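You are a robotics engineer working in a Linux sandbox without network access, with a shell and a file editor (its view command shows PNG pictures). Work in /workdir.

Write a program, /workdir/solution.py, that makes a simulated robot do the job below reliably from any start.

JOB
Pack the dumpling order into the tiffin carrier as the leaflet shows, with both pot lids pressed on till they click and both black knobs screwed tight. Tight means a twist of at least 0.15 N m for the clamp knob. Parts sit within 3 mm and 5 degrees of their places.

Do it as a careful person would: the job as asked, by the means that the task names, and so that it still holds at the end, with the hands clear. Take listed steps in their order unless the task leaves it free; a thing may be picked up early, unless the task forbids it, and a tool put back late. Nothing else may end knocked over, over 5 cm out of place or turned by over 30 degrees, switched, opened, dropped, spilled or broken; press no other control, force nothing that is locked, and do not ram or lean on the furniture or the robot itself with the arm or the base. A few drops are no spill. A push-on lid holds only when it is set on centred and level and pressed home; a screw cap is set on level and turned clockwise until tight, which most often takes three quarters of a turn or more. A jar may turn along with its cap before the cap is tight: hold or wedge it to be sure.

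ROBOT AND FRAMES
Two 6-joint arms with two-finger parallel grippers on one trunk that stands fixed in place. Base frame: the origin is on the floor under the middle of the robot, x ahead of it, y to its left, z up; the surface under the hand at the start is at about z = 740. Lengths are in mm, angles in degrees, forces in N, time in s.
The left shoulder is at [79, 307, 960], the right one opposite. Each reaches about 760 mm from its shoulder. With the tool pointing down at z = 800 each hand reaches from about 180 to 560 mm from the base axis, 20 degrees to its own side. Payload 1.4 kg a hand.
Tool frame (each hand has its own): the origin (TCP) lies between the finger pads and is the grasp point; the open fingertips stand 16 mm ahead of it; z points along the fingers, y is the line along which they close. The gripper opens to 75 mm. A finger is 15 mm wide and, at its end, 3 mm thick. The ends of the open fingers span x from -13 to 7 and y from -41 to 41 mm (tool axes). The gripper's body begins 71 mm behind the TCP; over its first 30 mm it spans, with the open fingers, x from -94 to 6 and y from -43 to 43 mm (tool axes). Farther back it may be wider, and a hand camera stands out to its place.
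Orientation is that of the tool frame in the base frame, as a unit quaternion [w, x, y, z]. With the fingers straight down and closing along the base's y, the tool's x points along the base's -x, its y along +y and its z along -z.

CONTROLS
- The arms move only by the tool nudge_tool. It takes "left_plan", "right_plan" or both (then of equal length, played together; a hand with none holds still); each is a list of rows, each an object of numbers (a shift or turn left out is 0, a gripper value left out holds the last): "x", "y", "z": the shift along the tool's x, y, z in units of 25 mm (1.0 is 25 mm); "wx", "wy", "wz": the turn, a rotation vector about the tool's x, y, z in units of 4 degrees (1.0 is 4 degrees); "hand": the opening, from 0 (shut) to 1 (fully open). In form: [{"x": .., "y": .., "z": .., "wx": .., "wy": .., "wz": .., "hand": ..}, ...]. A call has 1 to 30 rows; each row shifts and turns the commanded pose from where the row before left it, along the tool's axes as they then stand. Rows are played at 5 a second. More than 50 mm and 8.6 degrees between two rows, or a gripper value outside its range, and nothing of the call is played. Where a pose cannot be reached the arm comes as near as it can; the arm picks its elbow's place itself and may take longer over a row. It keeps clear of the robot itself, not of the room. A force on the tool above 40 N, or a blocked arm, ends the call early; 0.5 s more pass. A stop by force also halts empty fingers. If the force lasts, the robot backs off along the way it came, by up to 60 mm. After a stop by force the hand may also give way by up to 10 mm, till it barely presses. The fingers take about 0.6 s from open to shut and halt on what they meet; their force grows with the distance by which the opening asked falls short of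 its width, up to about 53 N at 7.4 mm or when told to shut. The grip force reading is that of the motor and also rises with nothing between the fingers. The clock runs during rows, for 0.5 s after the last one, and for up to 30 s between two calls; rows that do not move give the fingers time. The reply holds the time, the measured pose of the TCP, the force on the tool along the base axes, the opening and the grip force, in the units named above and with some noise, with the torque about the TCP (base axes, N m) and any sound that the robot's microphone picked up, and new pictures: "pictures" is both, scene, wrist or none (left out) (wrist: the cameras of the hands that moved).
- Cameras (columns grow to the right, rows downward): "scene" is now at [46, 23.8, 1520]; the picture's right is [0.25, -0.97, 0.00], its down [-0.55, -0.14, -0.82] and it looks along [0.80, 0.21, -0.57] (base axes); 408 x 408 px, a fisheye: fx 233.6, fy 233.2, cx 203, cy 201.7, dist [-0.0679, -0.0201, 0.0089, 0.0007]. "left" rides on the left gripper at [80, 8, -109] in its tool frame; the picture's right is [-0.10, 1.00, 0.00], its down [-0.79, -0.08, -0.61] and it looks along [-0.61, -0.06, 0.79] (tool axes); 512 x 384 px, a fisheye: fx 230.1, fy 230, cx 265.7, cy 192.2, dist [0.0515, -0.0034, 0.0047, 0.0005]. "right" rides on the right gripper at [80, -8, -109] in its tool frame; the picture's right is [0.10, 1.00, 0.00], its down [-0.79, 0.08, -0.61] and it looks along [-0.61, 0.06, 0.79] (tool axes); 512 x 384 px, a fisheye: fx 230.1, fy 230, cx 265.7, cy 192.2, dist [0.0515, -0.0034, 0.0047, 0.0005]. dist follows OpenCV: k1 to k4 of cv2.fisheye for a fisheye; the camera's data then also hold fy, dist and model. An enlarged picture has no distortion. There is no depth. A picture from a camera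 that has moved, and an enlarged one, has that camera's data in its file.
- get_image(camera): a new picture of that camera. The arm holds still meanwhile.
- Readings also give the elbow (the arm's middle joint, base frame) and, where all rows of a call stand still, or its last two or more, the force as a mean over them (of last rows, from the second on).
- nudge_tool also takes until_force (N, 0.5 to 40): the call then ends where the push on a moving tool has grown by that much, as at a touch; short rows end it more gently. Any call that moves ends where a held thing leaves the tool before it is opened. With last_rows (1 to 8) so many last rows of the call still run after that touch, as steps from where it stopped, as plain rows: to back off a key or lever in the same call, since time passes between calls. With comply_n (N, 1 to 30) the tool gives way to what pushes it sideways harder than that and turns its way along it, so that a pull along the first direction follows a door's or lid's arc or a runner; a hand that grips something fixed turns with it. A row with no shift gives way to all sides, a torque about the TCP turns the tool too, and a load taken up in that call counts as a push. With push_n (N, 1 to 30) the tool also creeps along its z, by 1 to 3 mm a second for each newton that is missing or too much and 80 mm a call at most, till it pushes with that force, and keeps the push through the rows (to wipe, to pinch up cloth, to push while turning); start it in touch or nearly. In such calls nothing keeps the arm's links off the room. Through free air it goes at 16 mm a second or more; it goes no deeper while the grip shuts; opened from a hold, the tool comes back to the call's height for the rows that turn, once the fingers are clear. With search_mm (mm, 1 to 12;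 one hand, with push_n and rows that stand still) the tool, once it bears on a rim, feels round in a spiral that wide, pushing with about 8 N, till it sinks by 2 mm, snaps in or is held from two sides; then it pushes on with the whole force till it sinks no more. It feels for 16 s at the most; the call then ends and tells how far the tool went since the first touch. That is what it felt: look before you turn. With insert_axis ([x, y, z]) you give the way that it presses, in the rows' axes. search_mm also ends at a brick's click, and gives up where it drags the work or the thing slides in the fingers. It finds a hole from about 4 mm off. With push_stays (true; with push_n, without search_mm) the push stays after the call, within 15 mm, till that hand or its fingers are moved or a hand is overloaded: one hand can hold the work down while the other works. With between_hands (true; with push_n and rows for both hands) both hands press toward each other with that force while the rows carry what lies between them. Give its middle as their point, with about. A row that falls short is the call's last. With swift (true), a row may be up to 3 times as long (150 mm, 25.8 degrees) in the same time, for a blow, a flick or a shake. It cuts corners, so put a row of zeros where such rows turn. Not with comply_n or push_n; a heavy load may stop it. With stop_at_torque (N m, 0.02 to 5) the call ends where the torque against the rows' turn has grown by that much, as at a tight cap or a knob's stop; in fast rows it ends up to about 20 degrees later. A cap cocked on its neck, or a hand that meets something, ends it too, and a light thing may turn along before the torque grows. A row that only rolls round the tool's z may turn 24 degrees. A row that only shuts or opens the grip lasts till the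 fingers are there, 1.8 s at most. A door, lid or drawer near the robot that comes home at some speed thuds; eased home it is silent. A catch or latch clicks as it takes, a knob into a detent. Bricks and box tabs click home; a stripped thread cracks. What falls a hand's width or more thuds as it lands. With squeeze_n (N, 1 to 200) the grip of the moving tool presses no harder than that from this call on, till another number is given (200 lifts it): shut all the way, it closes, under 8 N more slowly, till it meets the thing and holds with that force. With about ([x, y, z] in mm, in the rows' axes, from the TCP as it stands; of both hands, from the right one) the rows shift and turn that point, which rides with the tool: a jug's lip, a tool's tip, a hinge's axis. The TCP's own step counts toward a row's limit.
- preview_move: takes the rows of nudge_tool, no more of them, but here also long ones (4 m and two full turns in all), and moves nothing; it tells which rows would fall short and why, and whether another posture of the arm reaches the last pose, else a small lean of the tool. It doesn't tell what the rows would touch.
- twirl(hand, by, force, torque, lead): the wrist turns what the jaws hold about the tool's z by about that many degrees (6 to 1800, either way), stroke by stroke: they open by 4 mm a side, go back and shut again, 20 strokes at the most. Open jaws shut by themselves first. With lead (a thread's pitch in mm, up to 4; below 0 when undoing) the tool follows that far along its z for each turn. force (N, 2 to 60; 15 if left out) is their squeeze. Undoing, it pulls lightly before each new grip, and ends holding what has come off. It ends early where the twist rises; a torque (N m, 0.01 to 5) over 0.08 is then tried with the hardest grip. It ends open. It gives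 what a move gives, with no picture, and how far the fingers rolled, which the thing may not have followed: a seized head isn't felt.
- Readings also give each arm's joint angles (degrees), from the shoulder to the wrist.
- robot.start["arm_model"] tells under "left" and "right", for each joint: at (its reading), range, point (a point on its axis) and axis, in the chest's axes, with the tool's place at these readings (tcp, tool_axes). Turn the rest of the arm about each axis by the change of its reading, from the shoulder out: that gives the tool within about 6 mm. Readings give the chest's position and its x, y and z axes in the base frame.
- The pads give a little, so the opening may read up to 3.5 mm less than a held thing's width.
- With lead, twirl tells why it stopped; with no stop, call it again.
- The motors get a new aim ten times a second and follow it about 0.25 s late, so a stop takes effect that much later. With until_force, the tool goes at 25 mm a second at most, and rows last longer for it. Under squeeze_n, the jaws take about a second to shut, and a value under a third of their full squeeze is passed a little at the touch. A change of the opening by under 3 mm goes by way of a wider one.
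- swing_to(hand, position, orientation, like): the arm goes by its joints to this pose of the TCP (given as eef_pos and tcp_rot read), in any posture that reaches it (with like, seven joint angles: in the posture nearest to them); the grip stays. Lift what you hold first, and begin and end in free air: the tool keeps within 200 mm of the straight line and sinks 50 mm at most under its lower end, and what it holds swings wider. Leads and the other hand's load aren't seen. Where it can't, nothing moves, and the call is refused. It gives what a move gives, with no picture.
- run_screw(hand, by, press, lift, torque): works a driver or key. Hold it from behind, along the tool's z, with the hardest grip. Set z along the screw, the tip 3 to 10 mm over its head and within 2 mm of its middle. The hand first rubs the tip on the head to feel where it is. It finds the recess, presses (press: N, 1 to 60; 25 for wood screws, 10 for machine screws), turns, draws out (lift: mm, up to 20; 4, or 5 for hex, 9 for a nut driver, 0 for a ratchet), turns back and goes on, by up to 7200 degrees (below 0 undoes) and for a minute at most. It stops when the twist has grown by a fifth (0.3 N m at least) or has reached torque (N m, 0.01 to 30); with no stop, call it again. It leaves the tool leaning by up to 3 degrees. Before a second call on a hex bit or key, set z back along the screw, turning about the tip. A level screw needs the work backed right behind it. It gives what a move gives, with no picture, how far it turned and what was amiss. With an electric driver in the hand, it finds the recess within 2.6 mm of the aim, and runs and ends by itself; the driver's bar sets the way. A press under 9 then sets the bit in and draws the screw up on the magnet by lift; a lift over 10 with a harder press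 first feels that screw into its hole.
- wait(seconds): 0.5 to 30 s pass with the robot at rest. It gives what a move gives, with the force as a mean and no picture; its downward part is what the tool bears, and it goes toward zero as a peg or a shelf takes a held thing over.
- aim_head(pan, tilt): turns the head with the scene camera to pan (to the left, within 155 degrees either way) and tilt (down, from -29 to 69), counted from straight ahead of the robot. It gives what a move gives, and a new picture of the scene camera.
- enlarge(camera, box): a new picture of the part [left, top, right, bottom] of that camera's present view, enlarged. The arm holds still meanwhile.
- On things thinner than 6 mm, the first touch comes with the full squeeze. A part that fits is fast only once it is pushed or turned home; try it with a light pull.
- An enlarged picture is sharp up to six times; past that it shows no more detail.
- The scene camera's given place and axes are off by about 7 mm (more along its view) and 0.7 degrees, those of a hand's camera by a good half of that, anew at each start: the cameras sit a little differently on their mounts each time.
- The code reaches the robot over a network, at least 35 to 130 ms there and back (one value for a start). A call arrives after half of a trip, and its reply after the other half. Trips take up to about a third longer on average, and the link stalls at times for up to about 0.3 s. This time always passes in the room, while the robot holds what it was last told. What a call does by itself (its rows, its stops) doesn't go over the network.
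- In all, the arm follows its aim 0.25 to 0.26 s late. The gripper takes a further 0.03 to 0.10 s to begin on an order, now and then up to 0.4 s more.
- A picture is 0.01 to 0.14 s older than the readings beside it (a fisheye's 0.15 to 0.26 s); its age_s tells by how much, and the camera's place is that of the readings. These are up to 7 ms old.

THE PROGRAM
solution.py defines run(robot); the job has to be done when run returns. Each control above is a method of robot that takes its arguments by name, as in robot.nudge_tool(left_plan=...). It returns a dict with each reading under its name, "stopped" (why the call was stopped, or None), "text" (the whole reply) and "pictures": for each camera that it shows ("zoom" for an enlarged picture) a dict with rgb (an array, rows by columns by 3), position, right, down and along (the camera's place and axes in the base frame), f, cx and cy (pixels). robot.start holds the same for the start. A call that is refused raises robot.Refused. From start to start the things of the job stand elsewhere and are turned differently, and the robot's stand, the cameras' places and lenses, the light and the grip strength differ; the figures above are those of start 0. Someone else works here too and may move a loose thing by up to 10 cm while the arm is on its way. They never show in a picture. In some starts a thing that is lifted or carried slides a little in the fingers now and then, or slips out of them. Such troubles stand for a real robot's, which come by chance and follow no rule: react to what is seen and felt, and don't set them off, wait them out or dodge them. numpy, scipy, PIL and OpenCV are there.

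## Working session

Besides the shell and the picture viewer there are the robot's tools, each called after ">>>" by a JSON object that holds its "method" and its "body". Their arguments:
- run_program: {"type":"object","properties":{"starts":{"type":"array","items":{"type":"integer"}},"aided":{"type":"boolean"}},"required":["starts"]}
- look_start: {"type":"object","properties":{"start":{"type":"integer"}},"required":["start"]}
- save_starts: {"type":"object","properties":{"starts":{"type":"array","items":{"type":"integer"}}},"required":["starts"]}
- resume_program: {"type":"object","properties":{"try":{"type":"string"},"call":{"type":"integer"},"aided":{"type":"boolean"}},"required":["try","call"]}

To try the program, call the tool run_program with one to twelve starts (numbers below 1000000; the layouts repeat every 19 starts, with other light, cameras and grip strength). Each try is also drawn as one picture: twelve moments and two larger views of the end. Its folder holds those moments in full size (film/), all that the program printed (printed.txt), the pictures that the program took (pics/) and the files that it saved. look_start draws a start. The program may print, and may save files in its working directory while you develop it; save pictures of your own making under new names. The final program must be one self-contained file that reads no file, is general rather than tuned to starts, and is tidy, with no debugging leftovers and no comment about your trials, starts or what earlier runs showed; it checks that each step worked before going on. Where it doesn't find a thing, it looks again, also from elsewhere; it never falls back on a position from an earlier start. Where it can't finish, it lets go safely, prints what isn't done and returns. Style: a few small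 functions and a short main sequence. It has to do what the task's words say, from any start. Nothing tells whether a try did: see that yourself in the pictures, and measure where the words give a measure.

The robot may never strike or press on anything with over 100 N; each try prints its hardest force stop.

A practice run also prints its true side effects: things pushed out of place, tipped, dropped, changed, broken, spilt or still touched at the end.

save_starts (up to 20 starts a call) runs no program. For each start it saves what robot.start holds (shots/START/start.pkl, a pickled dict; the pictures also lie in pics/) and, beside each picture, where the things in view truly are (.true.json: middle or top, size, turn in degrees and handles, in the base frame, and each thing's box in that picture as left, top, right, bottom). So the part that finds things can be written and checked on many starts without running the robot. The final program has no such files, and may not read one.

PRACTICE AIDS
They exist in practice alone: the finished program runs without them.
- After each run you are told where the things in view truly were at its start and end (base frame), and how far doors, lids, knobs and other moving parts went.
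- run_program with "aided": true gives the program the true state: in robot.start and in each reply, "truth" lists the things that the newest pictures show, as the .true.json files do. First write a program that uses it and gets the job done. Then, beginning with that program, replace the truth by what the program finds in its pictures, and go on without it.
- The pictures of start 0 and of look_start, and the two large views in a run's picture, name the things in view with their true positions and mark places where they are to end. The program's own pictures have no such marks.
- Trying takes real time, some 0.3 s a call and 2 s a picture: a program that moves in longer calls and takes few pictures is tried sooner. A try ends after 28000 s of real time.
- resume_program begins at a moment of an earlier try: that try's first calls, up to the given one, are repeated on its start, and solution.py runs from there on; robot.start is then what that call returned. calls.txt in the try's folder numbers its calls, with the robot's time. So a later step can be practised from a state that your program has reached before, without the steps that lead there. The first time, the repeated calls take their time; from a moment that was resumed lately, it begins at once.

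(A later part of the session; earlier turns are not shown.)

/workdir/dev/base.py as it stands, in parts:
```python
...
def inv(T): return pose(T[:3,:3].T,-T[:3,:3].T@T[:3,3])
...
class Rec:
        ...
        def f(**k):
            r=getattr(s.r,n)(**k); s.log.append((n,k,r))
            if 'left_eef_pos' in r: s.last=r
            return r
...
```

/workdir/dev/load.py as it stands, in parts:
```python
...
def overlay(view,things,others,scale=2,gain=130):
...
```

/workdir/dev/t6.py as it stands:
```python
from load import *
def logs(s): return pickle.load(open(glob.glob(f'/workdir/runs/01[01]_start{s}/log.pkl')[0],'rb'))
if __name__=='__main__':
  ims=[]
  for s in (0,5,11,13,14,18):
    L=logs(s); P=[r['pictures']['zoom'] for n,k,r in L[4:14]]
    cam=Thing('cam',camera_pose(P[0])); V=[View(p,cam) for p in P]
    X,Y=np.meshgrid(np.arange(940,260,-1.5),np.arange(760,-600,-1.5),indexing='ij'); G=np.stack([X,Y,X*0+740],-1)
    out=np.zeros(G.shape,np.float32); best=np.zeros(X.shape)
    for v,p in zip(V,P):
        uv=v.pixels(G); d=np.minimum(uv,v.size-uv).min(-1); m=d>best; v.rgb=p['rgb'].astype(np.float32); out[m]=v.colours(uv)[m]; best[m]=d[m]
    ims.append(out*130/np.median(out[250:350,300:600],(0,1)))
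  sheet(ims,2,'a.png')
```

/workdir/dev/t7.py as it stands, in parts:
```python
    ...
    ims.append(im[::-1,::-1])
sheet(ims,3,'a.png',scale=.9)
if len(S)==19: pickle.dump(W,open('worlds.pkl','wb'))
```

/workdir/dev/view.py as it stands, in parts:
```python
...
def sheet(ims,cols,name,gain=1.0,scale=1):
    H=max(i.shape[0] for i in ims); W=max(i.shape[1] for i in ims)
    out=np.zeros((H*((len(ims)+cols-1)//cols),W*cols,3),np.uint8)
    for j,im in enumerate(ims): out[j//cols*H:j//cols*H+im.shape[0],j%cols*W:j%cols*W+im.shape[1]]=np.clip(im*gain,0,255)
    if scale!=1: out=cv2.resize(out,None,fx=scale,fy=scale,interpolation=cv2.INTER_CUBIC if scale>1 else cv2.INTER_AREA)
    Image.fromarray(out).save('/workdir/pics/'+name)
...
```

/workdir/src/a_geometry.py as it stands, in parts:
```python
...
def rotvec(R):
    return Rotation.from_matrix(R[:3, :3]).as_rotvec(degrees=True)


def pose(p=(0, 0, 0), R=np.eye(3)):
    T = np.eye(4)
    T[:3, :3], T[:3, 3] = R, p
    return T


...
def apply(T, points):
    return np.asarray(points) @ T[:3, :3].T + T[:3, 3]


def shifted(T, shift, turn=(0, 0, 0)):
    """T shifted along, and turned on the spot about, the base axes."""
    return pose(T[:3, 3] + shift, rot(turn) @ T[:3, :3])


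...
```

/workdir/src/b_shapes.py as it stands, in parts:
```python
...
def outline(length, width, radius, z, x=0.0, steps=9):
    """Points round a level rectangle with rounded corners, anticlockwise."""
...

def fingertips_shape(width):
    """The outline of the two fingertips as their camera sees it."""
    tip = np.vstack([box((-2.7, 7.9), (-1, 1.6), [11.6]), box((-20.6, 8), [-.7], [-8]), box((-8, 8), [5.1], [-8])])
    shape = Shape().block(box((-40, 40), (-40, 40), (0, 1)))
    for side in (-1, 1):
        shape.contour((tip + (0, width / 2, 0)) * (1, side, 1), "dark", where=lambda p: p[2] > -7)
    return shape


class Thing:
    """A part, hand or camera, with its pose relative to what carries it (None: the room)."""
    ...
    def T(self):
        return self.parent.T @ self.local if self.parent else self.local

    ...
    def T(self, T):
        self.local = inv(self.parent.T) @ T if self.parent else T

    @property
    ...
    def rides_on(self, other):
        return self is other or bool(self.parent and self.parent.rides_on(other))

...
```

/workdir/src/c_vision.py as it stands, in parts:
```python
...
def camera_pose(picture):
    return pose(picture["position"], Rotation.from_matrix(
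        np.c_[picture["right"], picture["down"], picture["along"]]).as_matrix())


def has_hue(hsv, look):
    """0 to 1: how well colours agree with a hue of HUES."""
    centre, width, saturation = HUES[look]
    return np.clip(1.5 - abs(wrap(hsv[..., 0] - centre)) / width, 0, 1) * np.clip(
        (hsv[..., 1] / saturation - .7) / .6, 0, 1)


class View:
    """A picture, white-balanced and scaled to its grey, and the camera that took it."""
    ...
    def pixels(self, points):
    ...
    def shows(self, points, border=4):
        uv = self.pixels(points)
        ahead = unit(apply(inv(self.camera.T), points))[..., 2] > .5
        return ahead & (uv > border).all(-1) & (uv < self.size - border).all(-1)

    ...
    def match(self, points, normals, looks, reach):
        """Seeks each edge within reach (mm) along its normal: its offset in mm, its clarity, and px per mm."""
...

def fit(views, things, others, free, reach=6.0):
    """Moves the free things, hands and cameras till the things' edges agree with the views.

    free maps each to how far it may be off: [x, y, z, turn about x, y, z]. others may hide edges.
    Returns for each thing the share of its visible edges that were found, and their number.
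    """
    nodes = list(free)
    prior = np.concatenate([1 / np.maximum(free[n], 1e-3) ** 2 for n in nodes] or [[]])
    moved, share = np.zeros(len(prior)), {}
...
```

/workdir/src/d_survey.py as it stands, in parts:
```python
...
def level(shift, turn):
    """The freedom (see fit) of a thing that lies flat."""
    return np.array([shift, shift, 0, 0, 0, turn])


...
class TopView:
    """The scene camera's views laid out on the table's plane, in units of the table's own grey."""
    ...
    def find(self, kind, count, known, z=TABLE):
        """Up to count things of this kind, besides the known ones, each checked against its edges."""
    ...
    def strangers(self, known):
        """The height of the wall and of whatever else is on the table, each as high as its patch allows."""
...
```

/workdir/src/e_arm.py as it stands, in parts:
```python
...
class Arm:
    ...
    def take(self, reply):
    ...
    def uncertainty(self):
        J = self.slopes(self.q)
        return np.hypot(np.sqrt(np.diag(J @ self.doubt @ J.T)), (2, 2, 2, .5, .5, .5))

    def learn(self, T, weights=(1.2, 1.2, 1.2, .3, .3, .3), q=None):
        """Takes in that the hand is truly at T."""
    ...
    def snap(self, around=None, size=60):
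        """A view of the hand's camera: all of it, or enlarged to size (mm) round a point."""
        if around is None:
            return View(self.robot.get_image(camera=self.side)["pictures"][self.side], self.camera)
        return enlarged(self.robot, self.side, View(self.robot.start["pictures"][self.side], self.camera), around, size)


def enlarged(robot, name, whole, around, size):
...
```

```bash
cd /workdir; cat > src/f_world.py <<'E'
# ---------------------------------------------------------------- what is where

PARKED = np.array([0, -25, 85, 45, 0, 0.0])     # joint angles: raised, and out of the scene camera's sight


class World:
    """The things of the job as last seen, and the ways to look at them."""

    def __init__(self, robot):
        self.robot, self.things, self.head = robot, [], None
        self.arms = [Arm(robot, side) for side in SIDES]

    def of_kind(self, kind):
        return [thing for thing in self.things if thing.kind == kind]

    def hiders(self):
        return self.things + [arm.hand for arm in self.arms]

    def turn_head(self, pan):
        picture = self.robot.aim_head(pan=pan, tilt=55)["pictures"]["scene"]
        self.neck = Thing("neck", camera_pose(picture))
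        self.head = self.head or Thing("camera", np.eye(4))
        self.head.parent = self.neck
        self.whole = View(picture, self.head)

    def top_view(self):
        places = [(x, y, TABLE + 10) for x in (430, 690) for y in (20, -210, -440, 250, 480)]
        return TopView([enlarged(self.robot, "scene", self.whole, np.array(p), 320) for p in places])

    def survey(self):
        """Finds all things with the scene camera; the arms must be parked."""
        first = not self.head
        if first:
            self.turn_head(0)
        top = self.top_view()
        for kind, (count, *_) in KIT.items():
            self.things += top.find(kind, count - len(self.of_kind(kind)), self.things)
        for _ in range(2):
            fit(top.views, self.things, self.things,
                {self.head: np.array([1, 1, 9, .7, .7, .1]), **{thing: level(20, 3) for thing in self.things}}, 3)
        top = TopView(top.views)
        self.front, self.wall, self.strangers = top.front, top.wall, top.strangers(self.things)

    def look(self, arm, free=None, zooms=(), reach=6.0):
        """Corrects the hand's pose, and those of the free things, from its camera. Returns how well each is seen."""
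        views = [arm.snap()] + [arm.snap(*zoom) for zoom in zooms]
        shown = [thing for thing in self.things if views[0].shows(apply(thing.T, thing.shape.corners[::5])).any()]
        loose = {thing: level(1, .5 * bool(thing.shape.period)) for thing in shown if not thing.parent}
        shares = fit(views, shown, self.hiders(), {arm.hand: arm.uncertainty(), **loose, **(free or {})}, reach)
        arm.learn(arm.hand.T)
        self.views = views
        return shares

    def find_fingertips(self, arm):
        """Corrects where the camera sits on the hand."""
        tips = Thing("fingertips", arm.hand.T)
        tips.shape = fingertips_shape(arm.width)
        views = [arm.snap(), arm.snap(arm.hand.at, 120)]
        return [fit(views, [tips], [], {arm.camera: np.array([4, 4, 4, 0, 0, 0])}, reach) for reach in (9, 3)][-1][tips]

    def find_bearings(self, arm):
        """Turns the hand's pose till the coloured things fall where its camera sees them."""
        view, start = arm.snap(), arm.hand.T
        hsv = cv2.cvtColor(view.rgb, cv2.COLOR_RGB2HSV)
        turns = np.array(list(itertools.product(range(-8, 9, 2), range(-12, 13, 2), range(-6, 7, 2))))
        backs = np.array([start @ inv(shifted(start, 0, turn)) for turn in turns])
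        scores = -.002 * (turns ** 2).sum(1)
        for thing in self.things:
            _, look, length, width, heights = KIT[thing.kind]
            if look in ("red", "blue", "yellow", "leaf", "green"):
                seen = cv2.GaussianBlur(np.float32(has_hue(hsv, look)), (0, 0), 2)
                for rim, weight in ((-8, 1), (24, -.5)):
                    points = apply(thing.T, outline(length + rim, width + rim, 8, np.mean(heights), steps=3))
                    points = points @ backs[:, :3, :3].transpose(0, 2, 1) + backs[:, None, :3, 3]
                    u, v = np.moveaxis(np.clip(view.pixels(points), 0, view.size - 1).astype(int), -1, 0)
                    scores += weight * (seen[v, u] * view.shows(points)).mean(1)
        arm.hand.T = shifted(start, 0, turns[scores.argmax()])
        for reach in (16, 8, 4):
            shares = fit([view], self.things, self.hiders(), {arm.hand: np.array([8, 8, 8, 3, 3, 3])}, reach)
        return sum(share * seen for share, seen in shares.values()) / max(1, sum(seen for _, seen in shares.values()))


E
cd dev; cat > t10.py <<'E'
from t6 import *
import base
W=pickle.load(open('worlds.pkl','rb'))
class Fake:
    def __init__(s,L): s.start=L[0][2]; s.q=[]
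    def get_image(s,**k): return s.q.pop(0)
    enlarge=get_image
for s in range(19):
    L=logs(s); R=Fake(L); w=World(R); w.things=[Thing(k,T) for k,T in W[s][0]]
    for a,i in zip(w.arms,(14,20)):
        t0=time.time(); a.take(L[i][2]); R.q=[L[i+1][2],L[i+2][2],L[i+1][2]]; c0=a.camera.local.copy(); f=w.find_fingertips(a); h0=a.hand.T; b=w.find_bearings(a); g=gap(h0,a.hand.T); a.learn(a.hand.T)
        a.take(L[i+3][2]); R.q=[L[i+4][2]]; h0=a.hand.T; sh=w.look(a,reach=10)
        print(s,a.side[0],'f %.2f'%f[0],(a.camera.local-c0)[:3,3].round(1),'b %.2f'%b,g.round(1),'next %.2f'%(sum(x*n for x,n in sh.values())/sum(n for x,n in sh.values())),gap(h0,a.hand.T).round(1),'%.1fs'%(time.time()-t0))
E
OMP_NUM_THREADS=1 python3 t10.py
```

```text
0 l f 0.98 [-0.6 -1.4 -0.8] b 0.67 [ 3.9  1.2  0.4  0.4  3.1 -3.5] next 0.49 [-1.  -0.1  0.8  0.1  0.   0.9] 0.7s
0 r f 0.97 [ 0.8  1.3 -4.9] b 0.77 [-3.5 -2.5  1.8 -1.8  2.8 -2. ] next 0.83 [-1.8 -1.6 -0.8 -0.3  0.1 -0.4] 0.6s
1 l f 0.74 [-0.6  2.2 -5.6] b 0.71 [-0.3 10.1 -2.1 -0.8 -0.3 -0.6] next 0.71 [-1.9 -1.   0.4 -0.3  0.4  0.9] 0.8s
1 r f 1.00 [-2.   1.2 -1.3] b 0.70 [ 3.4 11.3  0.5 -0.3  1.4  1.6] next 0.73 [-1.7  0.1 -0.7  0.   0.2 -0.7] 0.9s
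2 l f 0.94 [-1.9 -1.8  5.3] b 0.65 [-3.4  4.1 -0.6  0.4  0.6  1. ] next 0.28 [ 1.  -2.4  3.6  0.4 -0.3  0.8] 0.9s
2 r f 0.99 [ 4.4 -3.5 -2.4] b 0.65 [-2.1  4.5  0.6  2.2  0.8 -1.8] next 0.74 [-2.3 -1.1 -0.8  0.5 -0.9 -0.9] 0.6s
3 l f 1.00 [-0.5 -7.3  2.4] b 0.66 [-14.6   6.8  -0.6  -2.4   0.4  -0.9] next 0.57 [ 0.3 -0.7  1.4  0.7  0.6  0.5] 0.8s
3 r f 0.99 [ 1.1  3.5 -0.3] b 0.67 [-11.4   9.1  -0.9   0.2  -0.    0.9] next 0.68 [-1.1 -0.5 -0.5 -0.2  0.3 -1.4] 0.9s
4 l f 0.92 [ 5.1 -1.6 -6.6] b 0.57 [-14.4  10.8  -0.8   0.6  -0.2   3.2] next 0.22 [-2.5 -4.4  0.7  0.1 -0.1  1.7] 0.8s/workdir/src/c_vision.py:136: RuntimeWarning: overflow encountered in matmul
  n.local = n.local @ change
/workdir/src/a_geometry.py:37: RuntimeWarning: invalid value encountered in matmul
  return pose(-T[:3, :3].T @ T[:3, 3], T[:3, :3].T)
/workdir/src/a_geometry.py:46: RuntimeWarning: invalid value encountered in matmul
  return pose(T[:3, 3] + shift, rot(turn) @ T[:3, :3])
/workdir/src/c_vision.py:134: RuntimeWarning: invalid value encountered in matmul
  changes = [inv(n.T) @ shifted(n.T, d[:3], d[3:]) for n, d in zip(nodes, step.reshape(-1, 6))]
/workdir/src/c_vision.py:136: RuntimeWarning: invalid value encountered in matmul
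  n.local = n.local @ change
/workdir/src/b_shapes.py:207: RuntimeWarning: divide by zero encountered in divide
  t = np.clip(((middle - points) * rays).sum(1) / (rays * rays).sum(1), 0, 1)
/workdir/src/c_vision.py:94: RuntimeWarning: divide by zero encountered in divide
  return offset / scale, np.clip(b / .03 - .7, 0, 1) * (rated.max(1) > 0), scale
/workdir/src/c_vision.py:120: RuntimeWarning: divide by zero encountered in divide
  noise = np.hypot(.35 / scale, .2)
/workdir/src/c_vision.py:131: RuntimeWarning: invalid value encountered in divide
  weight = .2 * clarity / noise ** 2 / (1 + ((offset - J @ step) / spread) ** 2) ** 2
numpy/linalg/_linalg.py:2431: RuntimeWarning: invalid value encountered in det
  r = _umath_linalg.det(a, signature=signature)
Traceback (most recent call last):
  File "/workdir/dev/t10.py", line 12, in <module>
    a.take(L[i+3][2]); R.q=[L[i+4][2]]; h0=a.hand.T; sh=w.look(a,reach=10)
                                                        ~~~~~~^^^^^^^^^^^^
  File "/workdir/src/f_world.py", line 50, in look
    arm.learn(arm.hand.T)
    ~~~~~~~~~^^^^^^^^^^^^
  File "/workdir/src/e_arm.py", line 93, in learn
    self.errors = before + gain @ (gap(self.model(q, self.errors), T) + J @ (self.errors - before))
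                                   ~~~^^^^^^^^^^^^^^^^^^^^^^^^^^^^^^^
  File "/workdir/src/a_geometry.py", line 51, in gap
    return np.r_[B[:3, 3] - A[:3, 3], rotvec(B[:3, :3] @ A[:3, :3].T)]
                                      ~~~~~~^^^^^^^^^^^^^^^^^^^^^^^^^
  File "/workdir/src/a_geometry.py", line 23, in rotvec
    return Rotation.from_matrix(R[:3, :3]).as_rotvec(degrees=True)
           ~~~~~~~~~~~~~~~~~~~~^^^^^^^^^^^
  File "scipy/spatial/transform/_rotation.pyx", line 1159, in scipy.spatial.transform._rotation.Rotation.from_matrix
numpy.linalg.LinAlgError: SVD did not converge
```

```bash
cd /workdir; python3 - <<'E'
s=open('src/c_vision.py').read()
s=s.replace('''        changes = [inv(n.T) @ shifted(n.T, d[:3], d[3:]) for n, d in zip(nodes, step.reshape(-1, 6))]
        for n, change in zip(nodes, changes):
            n.local = n.local @ change
''','''        changes = [d @ n.T[:3, :3] for n, d in zip(nodes, step.reshape(-1, 2, 3))]
        for n, (shift, turn) in zip(nodes, changes):
            n.local = n.local @ pose(shift, rot(turn))
''')
open('src/c_vision.py','w').write(s)
s=open('src/b_shapes.py').read()
s=s.replace('''        self.local = inv(self.parent.T) @ T if self.parent else T
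''','''        T = inv(self.parent.T) @ T if self.parent else T
        self.local = pose(T[:3, 3], rot(rotvec(T)))
''')
open('src/b_shapes.py','w').write(s)
E
cd dev; python3 - <<'E'
s=open('t10.py').read()
s=s.replace("for s in range(19):","ims=[]\nfor s in range(19):")
s+='''        if (s,a.side) in ((2,'left'),(4,'left'),(5,'right'),(17,'left')): ims.append(overlay(w.views[0],w.things,w.hiders(),1.8,130))
sheet(ims,2,'a.png')
'''
s=s.replace("print(s,a.side[0]","(b<.62 or f[0]<.9 or abs(gap(h0,a.hand.T)).max()>4) and print(s,a.side[0]")
open('t10.py','w').write(s)
E
OMP_NUM_THREADS=1 python3 t10.py
```

```text
1 l f 0.74 [-0.6  2.2 -5.6] b 0.71 [-0.3 10.1 -2.1 -0.8 -0.3 -0.6] next 0.71 [-1.9 -1.   0.4 -0.3  0.4  0.9] 0.8s
4 l f 0.92 [ 5.1 -1.6 -6.6] b 0.59 [-14.3  10.6  -0.8   0.7  -0.2   3.2] next 0.58 [-1.5 -3.4 -0.4 -0.   0.3  1.7] 0.8s
5 l f 0.93 [ 2.7 -3.  -1.1] b 0.68 [-10.    1.    0.6  -0.8  -1.3  -1.4] next 0.69 [-0.4 -5.3  0.2  0.4  0.4  2.1] 0.9s
7 l f 0.86 [-1.7 -1.4 -1.7] b 0.73 [ 2.4 -3.5 -0.1 -0.2 -0.  -0.6] next 0.68 [-0.4 -1.8  0.6  0.5  0.5  0.3] 0.9s
9 l f 0.69 [ 2.4 -0.7  3.4] b 0.68 [ 3.1 -2.8 -5.   0.1 -1.9  1.6] next 0.70 [-4.7 -1.6 -0.8  0.   0.1  0.7] 0.8s
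10 l f 0.86 [1.2 0.5 0.4] b 0.71 [-5.2  0.5  0.5 -2.1 -1.3 -0.5] next 0.66 [-0.5 -1.5  0.   0.2 -0.4  0.6] 0.8s
11 l f 1.00 [-4.9  3.3  7.3] b 0.26 [-2.6  4.3 -6.5  3.5  4.5  3.6] next 0.36 [-1.7 -2.5  5.  -0.7 -0.1  1.3] 0.8s
11 r f 0.98 [-3.1 -2.7  4.4] b 0.59 [-8.8  8.1  2.2  0.1  1.9  4. ] next 0.65 [-0.1  5.2 -1.1  0.1  0.1 -1.7] 0.8s
12 l f 0.98 [-0.5 -1.3  0.3] b 0.61 [-12.5  -4.1  -0.9  -1.1  -3.   -4.9] next 0.64 [-0.9 -1.8  0.5  0.8  0.6  1.4] 0.8s
13 l f 0.82 [ 2.6 -2.5 -2.3] b 0.71 [-3.6  1.7 -0.4  0.8  1.  -2.1] next 0.69 [-0.4 -1.4 -0.  -0.1  0.3  1. ] 0.8s
13 r f 0.99 [-3.3  1.4 -2.8] b 0.77 [-5.6  0.3 -0.6 -0.4 -1.7  0.6] next 0.84 [-4.1  2.6 -0.8 -0.2 -0.  -2. ] 0.9s
15 l f 0.78 [  1.7  -3.9 -10.8] b 0.66 [ 0.7 -4.4 -9.   1.  -0.1  3.3] next 0.61 [-5.3 -2.5  0.7  0.4  0.7  0.4] 0.8s
16 r f 1.00 [-0.5  2.6  0.3] b 0.76 [-8.4 -6.1  0.7 -0.1  3.7 -0.9] next 0.82 [-6.4  6.2 -0.1 -0.7 -0.5 -3. ] 0.8s
17 l f 0.92 [ 5.6 -1.9 -0.5] b 0.63 [ 4.2 -4.5  6.3 -4.1 -8.4  1.6] next 0.28 [-3.3 -5.2  5.   1.3  0.8  0.4] 0.8s
```

View /workdir/pics/a.png

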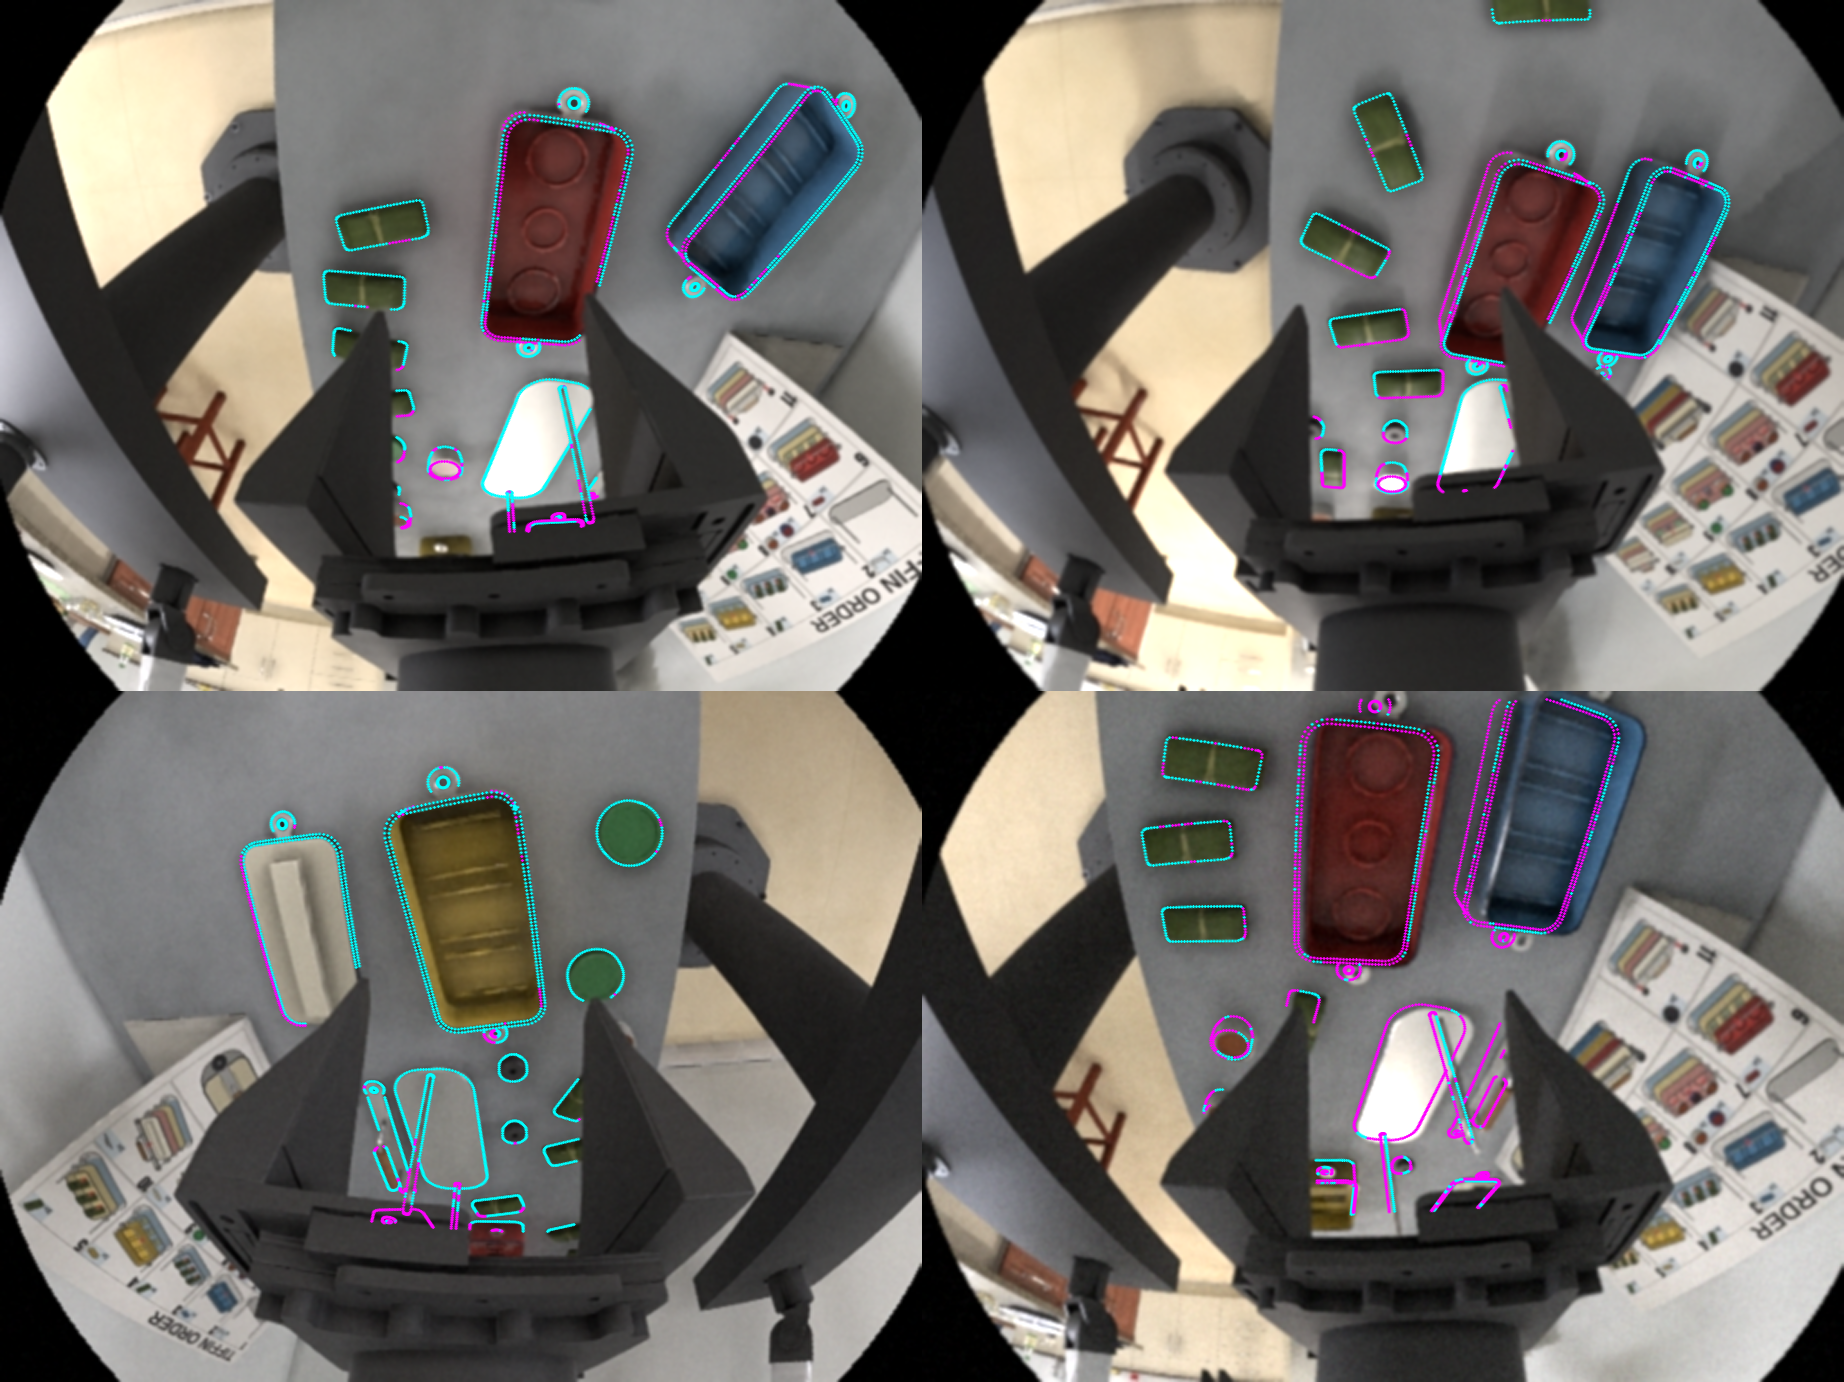

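```bash
cd /workdir; python3 - <<'E'
s=open('src/c_vision.py').read()
a=s.index('def fit(')
s=s[:a]+'''def compare(edges, nodes, reach):
    """A row for each edge sample: its offset, clarity and noise, and how each node's motion would move it."""
    rows = {}
    for view, thing, points, normals, looks in edges:
        points, normals = apply(thing.T, points), normals @ thing.T[:3, :3].T
        offset, clarity, scale = view.match(points, normals, looks, reach)
        slopes = np.zeros((len(points), len(nodes), 6))
        for k, node in enumerate(nodes):
            if sign := thing.rides_on(node) - view.camera.rides_on(node):
                slopes[:, k] = sign * np.c_[normals, np.radians(np.cross(points - node.at, normals))]
        rows.setdefault(thing, []).append(
            np.c_[offset, clarity, np.hypot(.35 / scale, .2), slopes.reshape(len(points), -1)])
    return {thing: np.vstack(parts) for thing, parts in rows.items()}


def fit(views, things, others, free, reach=6.0):
    """Moves the free things, hands and cameras till the things' edges agree with the views.

    free maps each to how far it may be off: [x, y, z, turn about x, y, z]. others may hide edges.
    Returns for each thing the share of its visible edges that were found, and their number.
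    """
    nodes = list(free)
    prior = np.concatenate([1 / np.maximum(free[node], 1e-3) ** 2 for node in nodes] or [[]])
    moved, drift = np.zeros(len(prior)), np.inf
    for _ in range(14):
        if drift > 2:
            edges = [(view, thing, *view.edges(thing, others)) for view in views for thing in things
                     if view.shows(apply(thing.T, thing.shape.corners[::7]), -30).any()]
            edges, drift = [entry for entry in edges if len(entry[2]) > 2], 0
        rows = compare(edges, nodes, reach)
        if not rows or not nodes:
            break
        table = np.vstack(list(rows.values()))
        offset, clarity, noise, J = table[:, 0], table[:, 1], table[:, 2], table[:, 3:]
        step = np.zeros(len(prior))
        for spread in reach * np.array([.7, .5, .35, .25, .2]):
            weight = .2 * clarity / noise ** 2 / (1 + ((offset - J @ step) / np.hypot(noise, spread)) ** 2) ** 2
            step = np.linalg.solve(J.T * weight @ J + np.diag(prior), J.T @ (weight * offset) - prior * moved)
        changes = [d @ node.T[:3, :3] for node, d in zip(nodes, step.reshape(-1, 2, 3))]
        for node, (shift, turn) in zip(nodes, changes):
            node.local = node.local @ pose(shift, rot(turn))
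        travel = np.percentile(abs(J @ step), 95)
        moved, drift = moved + step, drift + travel
        if travel < .15 * reach:
            if reach <= 1.2:
                break
            reach = max(reach * .45, 1.2)
    found = {thing: (r[:, 1] * (abs(r[:, 0]) < 2 * r[:, 2] + .2)) for thing, r in rows.items()}
    return {thing: (found[thing].mean(), len(found[thing])) if thing in found else (0, 0) for thing in things}


def agreement(shares):
    """The share of all edges that were found; each thing counts by the root of its number of edges."""
    share, seen = np.array(list(shares.values()) or [(0, 0)]).T
    return share @ np.sqrt(seen) / max(np.sqrt(seen).sum(), 1)


'''
open('src/c_vision.py','w').write(s)
s=open('src/f_world.py').read()
s=s.replace('''        shares = fit(views, shown, self.hiders(), {arm.hand: arm.uncertainty(), **loose, **(free or {})}, reach)
''','''        free = {arm.hand: arm.uncertainty(), **(free or {})}
        fit(views, shown, self.hiders(), free, reach)
        shares = fit(views, shown, self.hiders(), {**loose, **free}, 2)
''')
a=s.index('        for reach in (16, 8, 4):')
s=s[:a]+'''        for reach in (16, 6):
            shares = fit([view], self.things, self.hiders(), {arm.hand: np.array([8, 8, 8, 3, 3, 3])}, reach)
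        return agreement(shares)


'''
open('src/f_world.py','w').write(s)
s=open('dev/t10.py').read()
s=s.replace("(b<.62 or f[0]<.9 or abs(gap(h0,a.hand.T)).max()>4) and print","(b<.58 or f[0]<.9 or abs(gap(h0,a.hand.T)).max()>5 or agreement(sh)<.6) and print").replace("'b %.2f'%b","M[s,a.side].round(1),'b %.2f'%b").replace("ims=[]","ims=[]; M=pickle.load(open('/tmp/mounts.pkl','rb'))")
s=s.replace("        if (s,a.side) in ((2,'left'),(4,'left'),(5,'right'),(17,'left')): ims.append(overlay(w.views[0],w.things,w.hiders(),1.8,130))","""        if (s,a.side) in ((1,'left'),(9,'left'),(15,'left')):
            a.take(L[i][2]); tips=Thing('t',a.hand.T); tips.shape=fingertips_shape(a.width); ims.append(overlay(View(L[i+2][2]['pictures']['zoom'],a.camera),[tips],[],1.2,200))""").replace("sheet(ims,2","sheet(ims,3")
open('dev/t10.py','w').write(s)
E
cd dev; OMP_NUM_THREADS=1 python3 t10.py
```

```text
1 l f 0.74 [-0.6  2.2 -5.5] [-2.3  1.3 -2.3] b 0.71 [-0.3 10.1 -2.1 -0.8 -0.3 -0.6] next 0.71 [-2.  -1.   0.4 -0.3  0.4  0.9] 0.5s
3 l f 1.00 [-0.5 -7.3  2.4] [-0.8 -7.2  2.9] b 0.68 [-14.5   6.7  -0.8  -2.4   0.3  -0.9] next 0.57 [ 0.5 -1.   1.8  0.8  0.7  0.7] 0.6s
5 l f 0.93 [ 2.7 -3.  -1.1] [ 2.6 -3.1 -1. ] b 0.69 [-10.    1.    0.6  -0.8  -1.3  -1.4] next 0.69 [-0.3 -5.5  0.3  0.4  0.4  2.2] 0.6s
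7 l f 0.86 [-1.7 -1.4 -1.7] [-1.8 -1.2 -1. ] b 0.76 [ 2.4 -3.5 -0.1 -0.2 -0.1 -0.6] next 0.69 [-0.3 -1.9  0.8  0.6  0.5  0.3] 0.6s
9 l f 0.89 [-0.4 -2.5  8.4] [-0.7 -2.3  8.9] b 0.72 [ 0.5 -0.5 -0.2  0.1 -1.9  1.6] next 0.66 [-1.5 -1.2 -0.7  0.1  0.1  0.9] 0.6s
10 l f 0.86 [1.2 0.5 0.4] [0.9 0.7 0.9] b 0.73 [-5.2  0.5  0.5 -2.1 -1.3 -0.5] next 0.66 [-0.8 -1.7 -0.1  0.2 -0.5  0.6] 0.6s
11 l f 1.00 [-4.9  3.3  7.3] [ 0.2  1.3 -2.8] b 0.26 [-4.6  6.9 -5.6  2.9  4.2  3.2] next 0.61 [-10.4   6.4   5.5  -3.7  -2.8   2.3] 0.8s
11 r f 0.98 [-3.1 -2.7  4.4] [-3.3 -2.5  4.8] b 0.59 [-8.5  8.   2.   0.1  2.   4.1] next 0.65 [-0.3  5.9 -1.   0.1  0.2 -1.9] 0.7s
13 l f 0.82 [ 2.6 -2.5 -2.3] [ 2.2 -2.3 -1.6] b 0.73 [-3.6  1.7 -0.3  0.8  1.  -2.1] next 0.69 [-0.4 -1.3 -0.  -0.1  0.3  1. ] 0.5s
15 l f 0.78 [  1.6  -3.9 -10.8] [-3.7 -6.6 -0.1] b 0.68 [ 0.6 -4.4 -8.9  1.  -0.1  3.3] next 0.66 [-6.1 -3.3  1.   0.6  0.5  0.5] 0.9s
16 r f 1.00 [-0.5  2.6  0.3] [-0.6  2.8  0.5] b 0.77 [-8.5 -6.   0.7 -0.1  3.7 -0.9] next 0.83 [-6.8  7.  -0.1 -0.9 -0.5 -3.2] 0.6s
17 l f 0.92 [ 5.6 -1.9 -0.4] [ 5.6 -1.9 -0.3] b 0.66 [ 4.2 -4.5  6.4 -4.1 -8.4  1.6] next 0.64 [-8.7 -4.6 -8.3 -0.1  1.3  0.7] 0.9s
```

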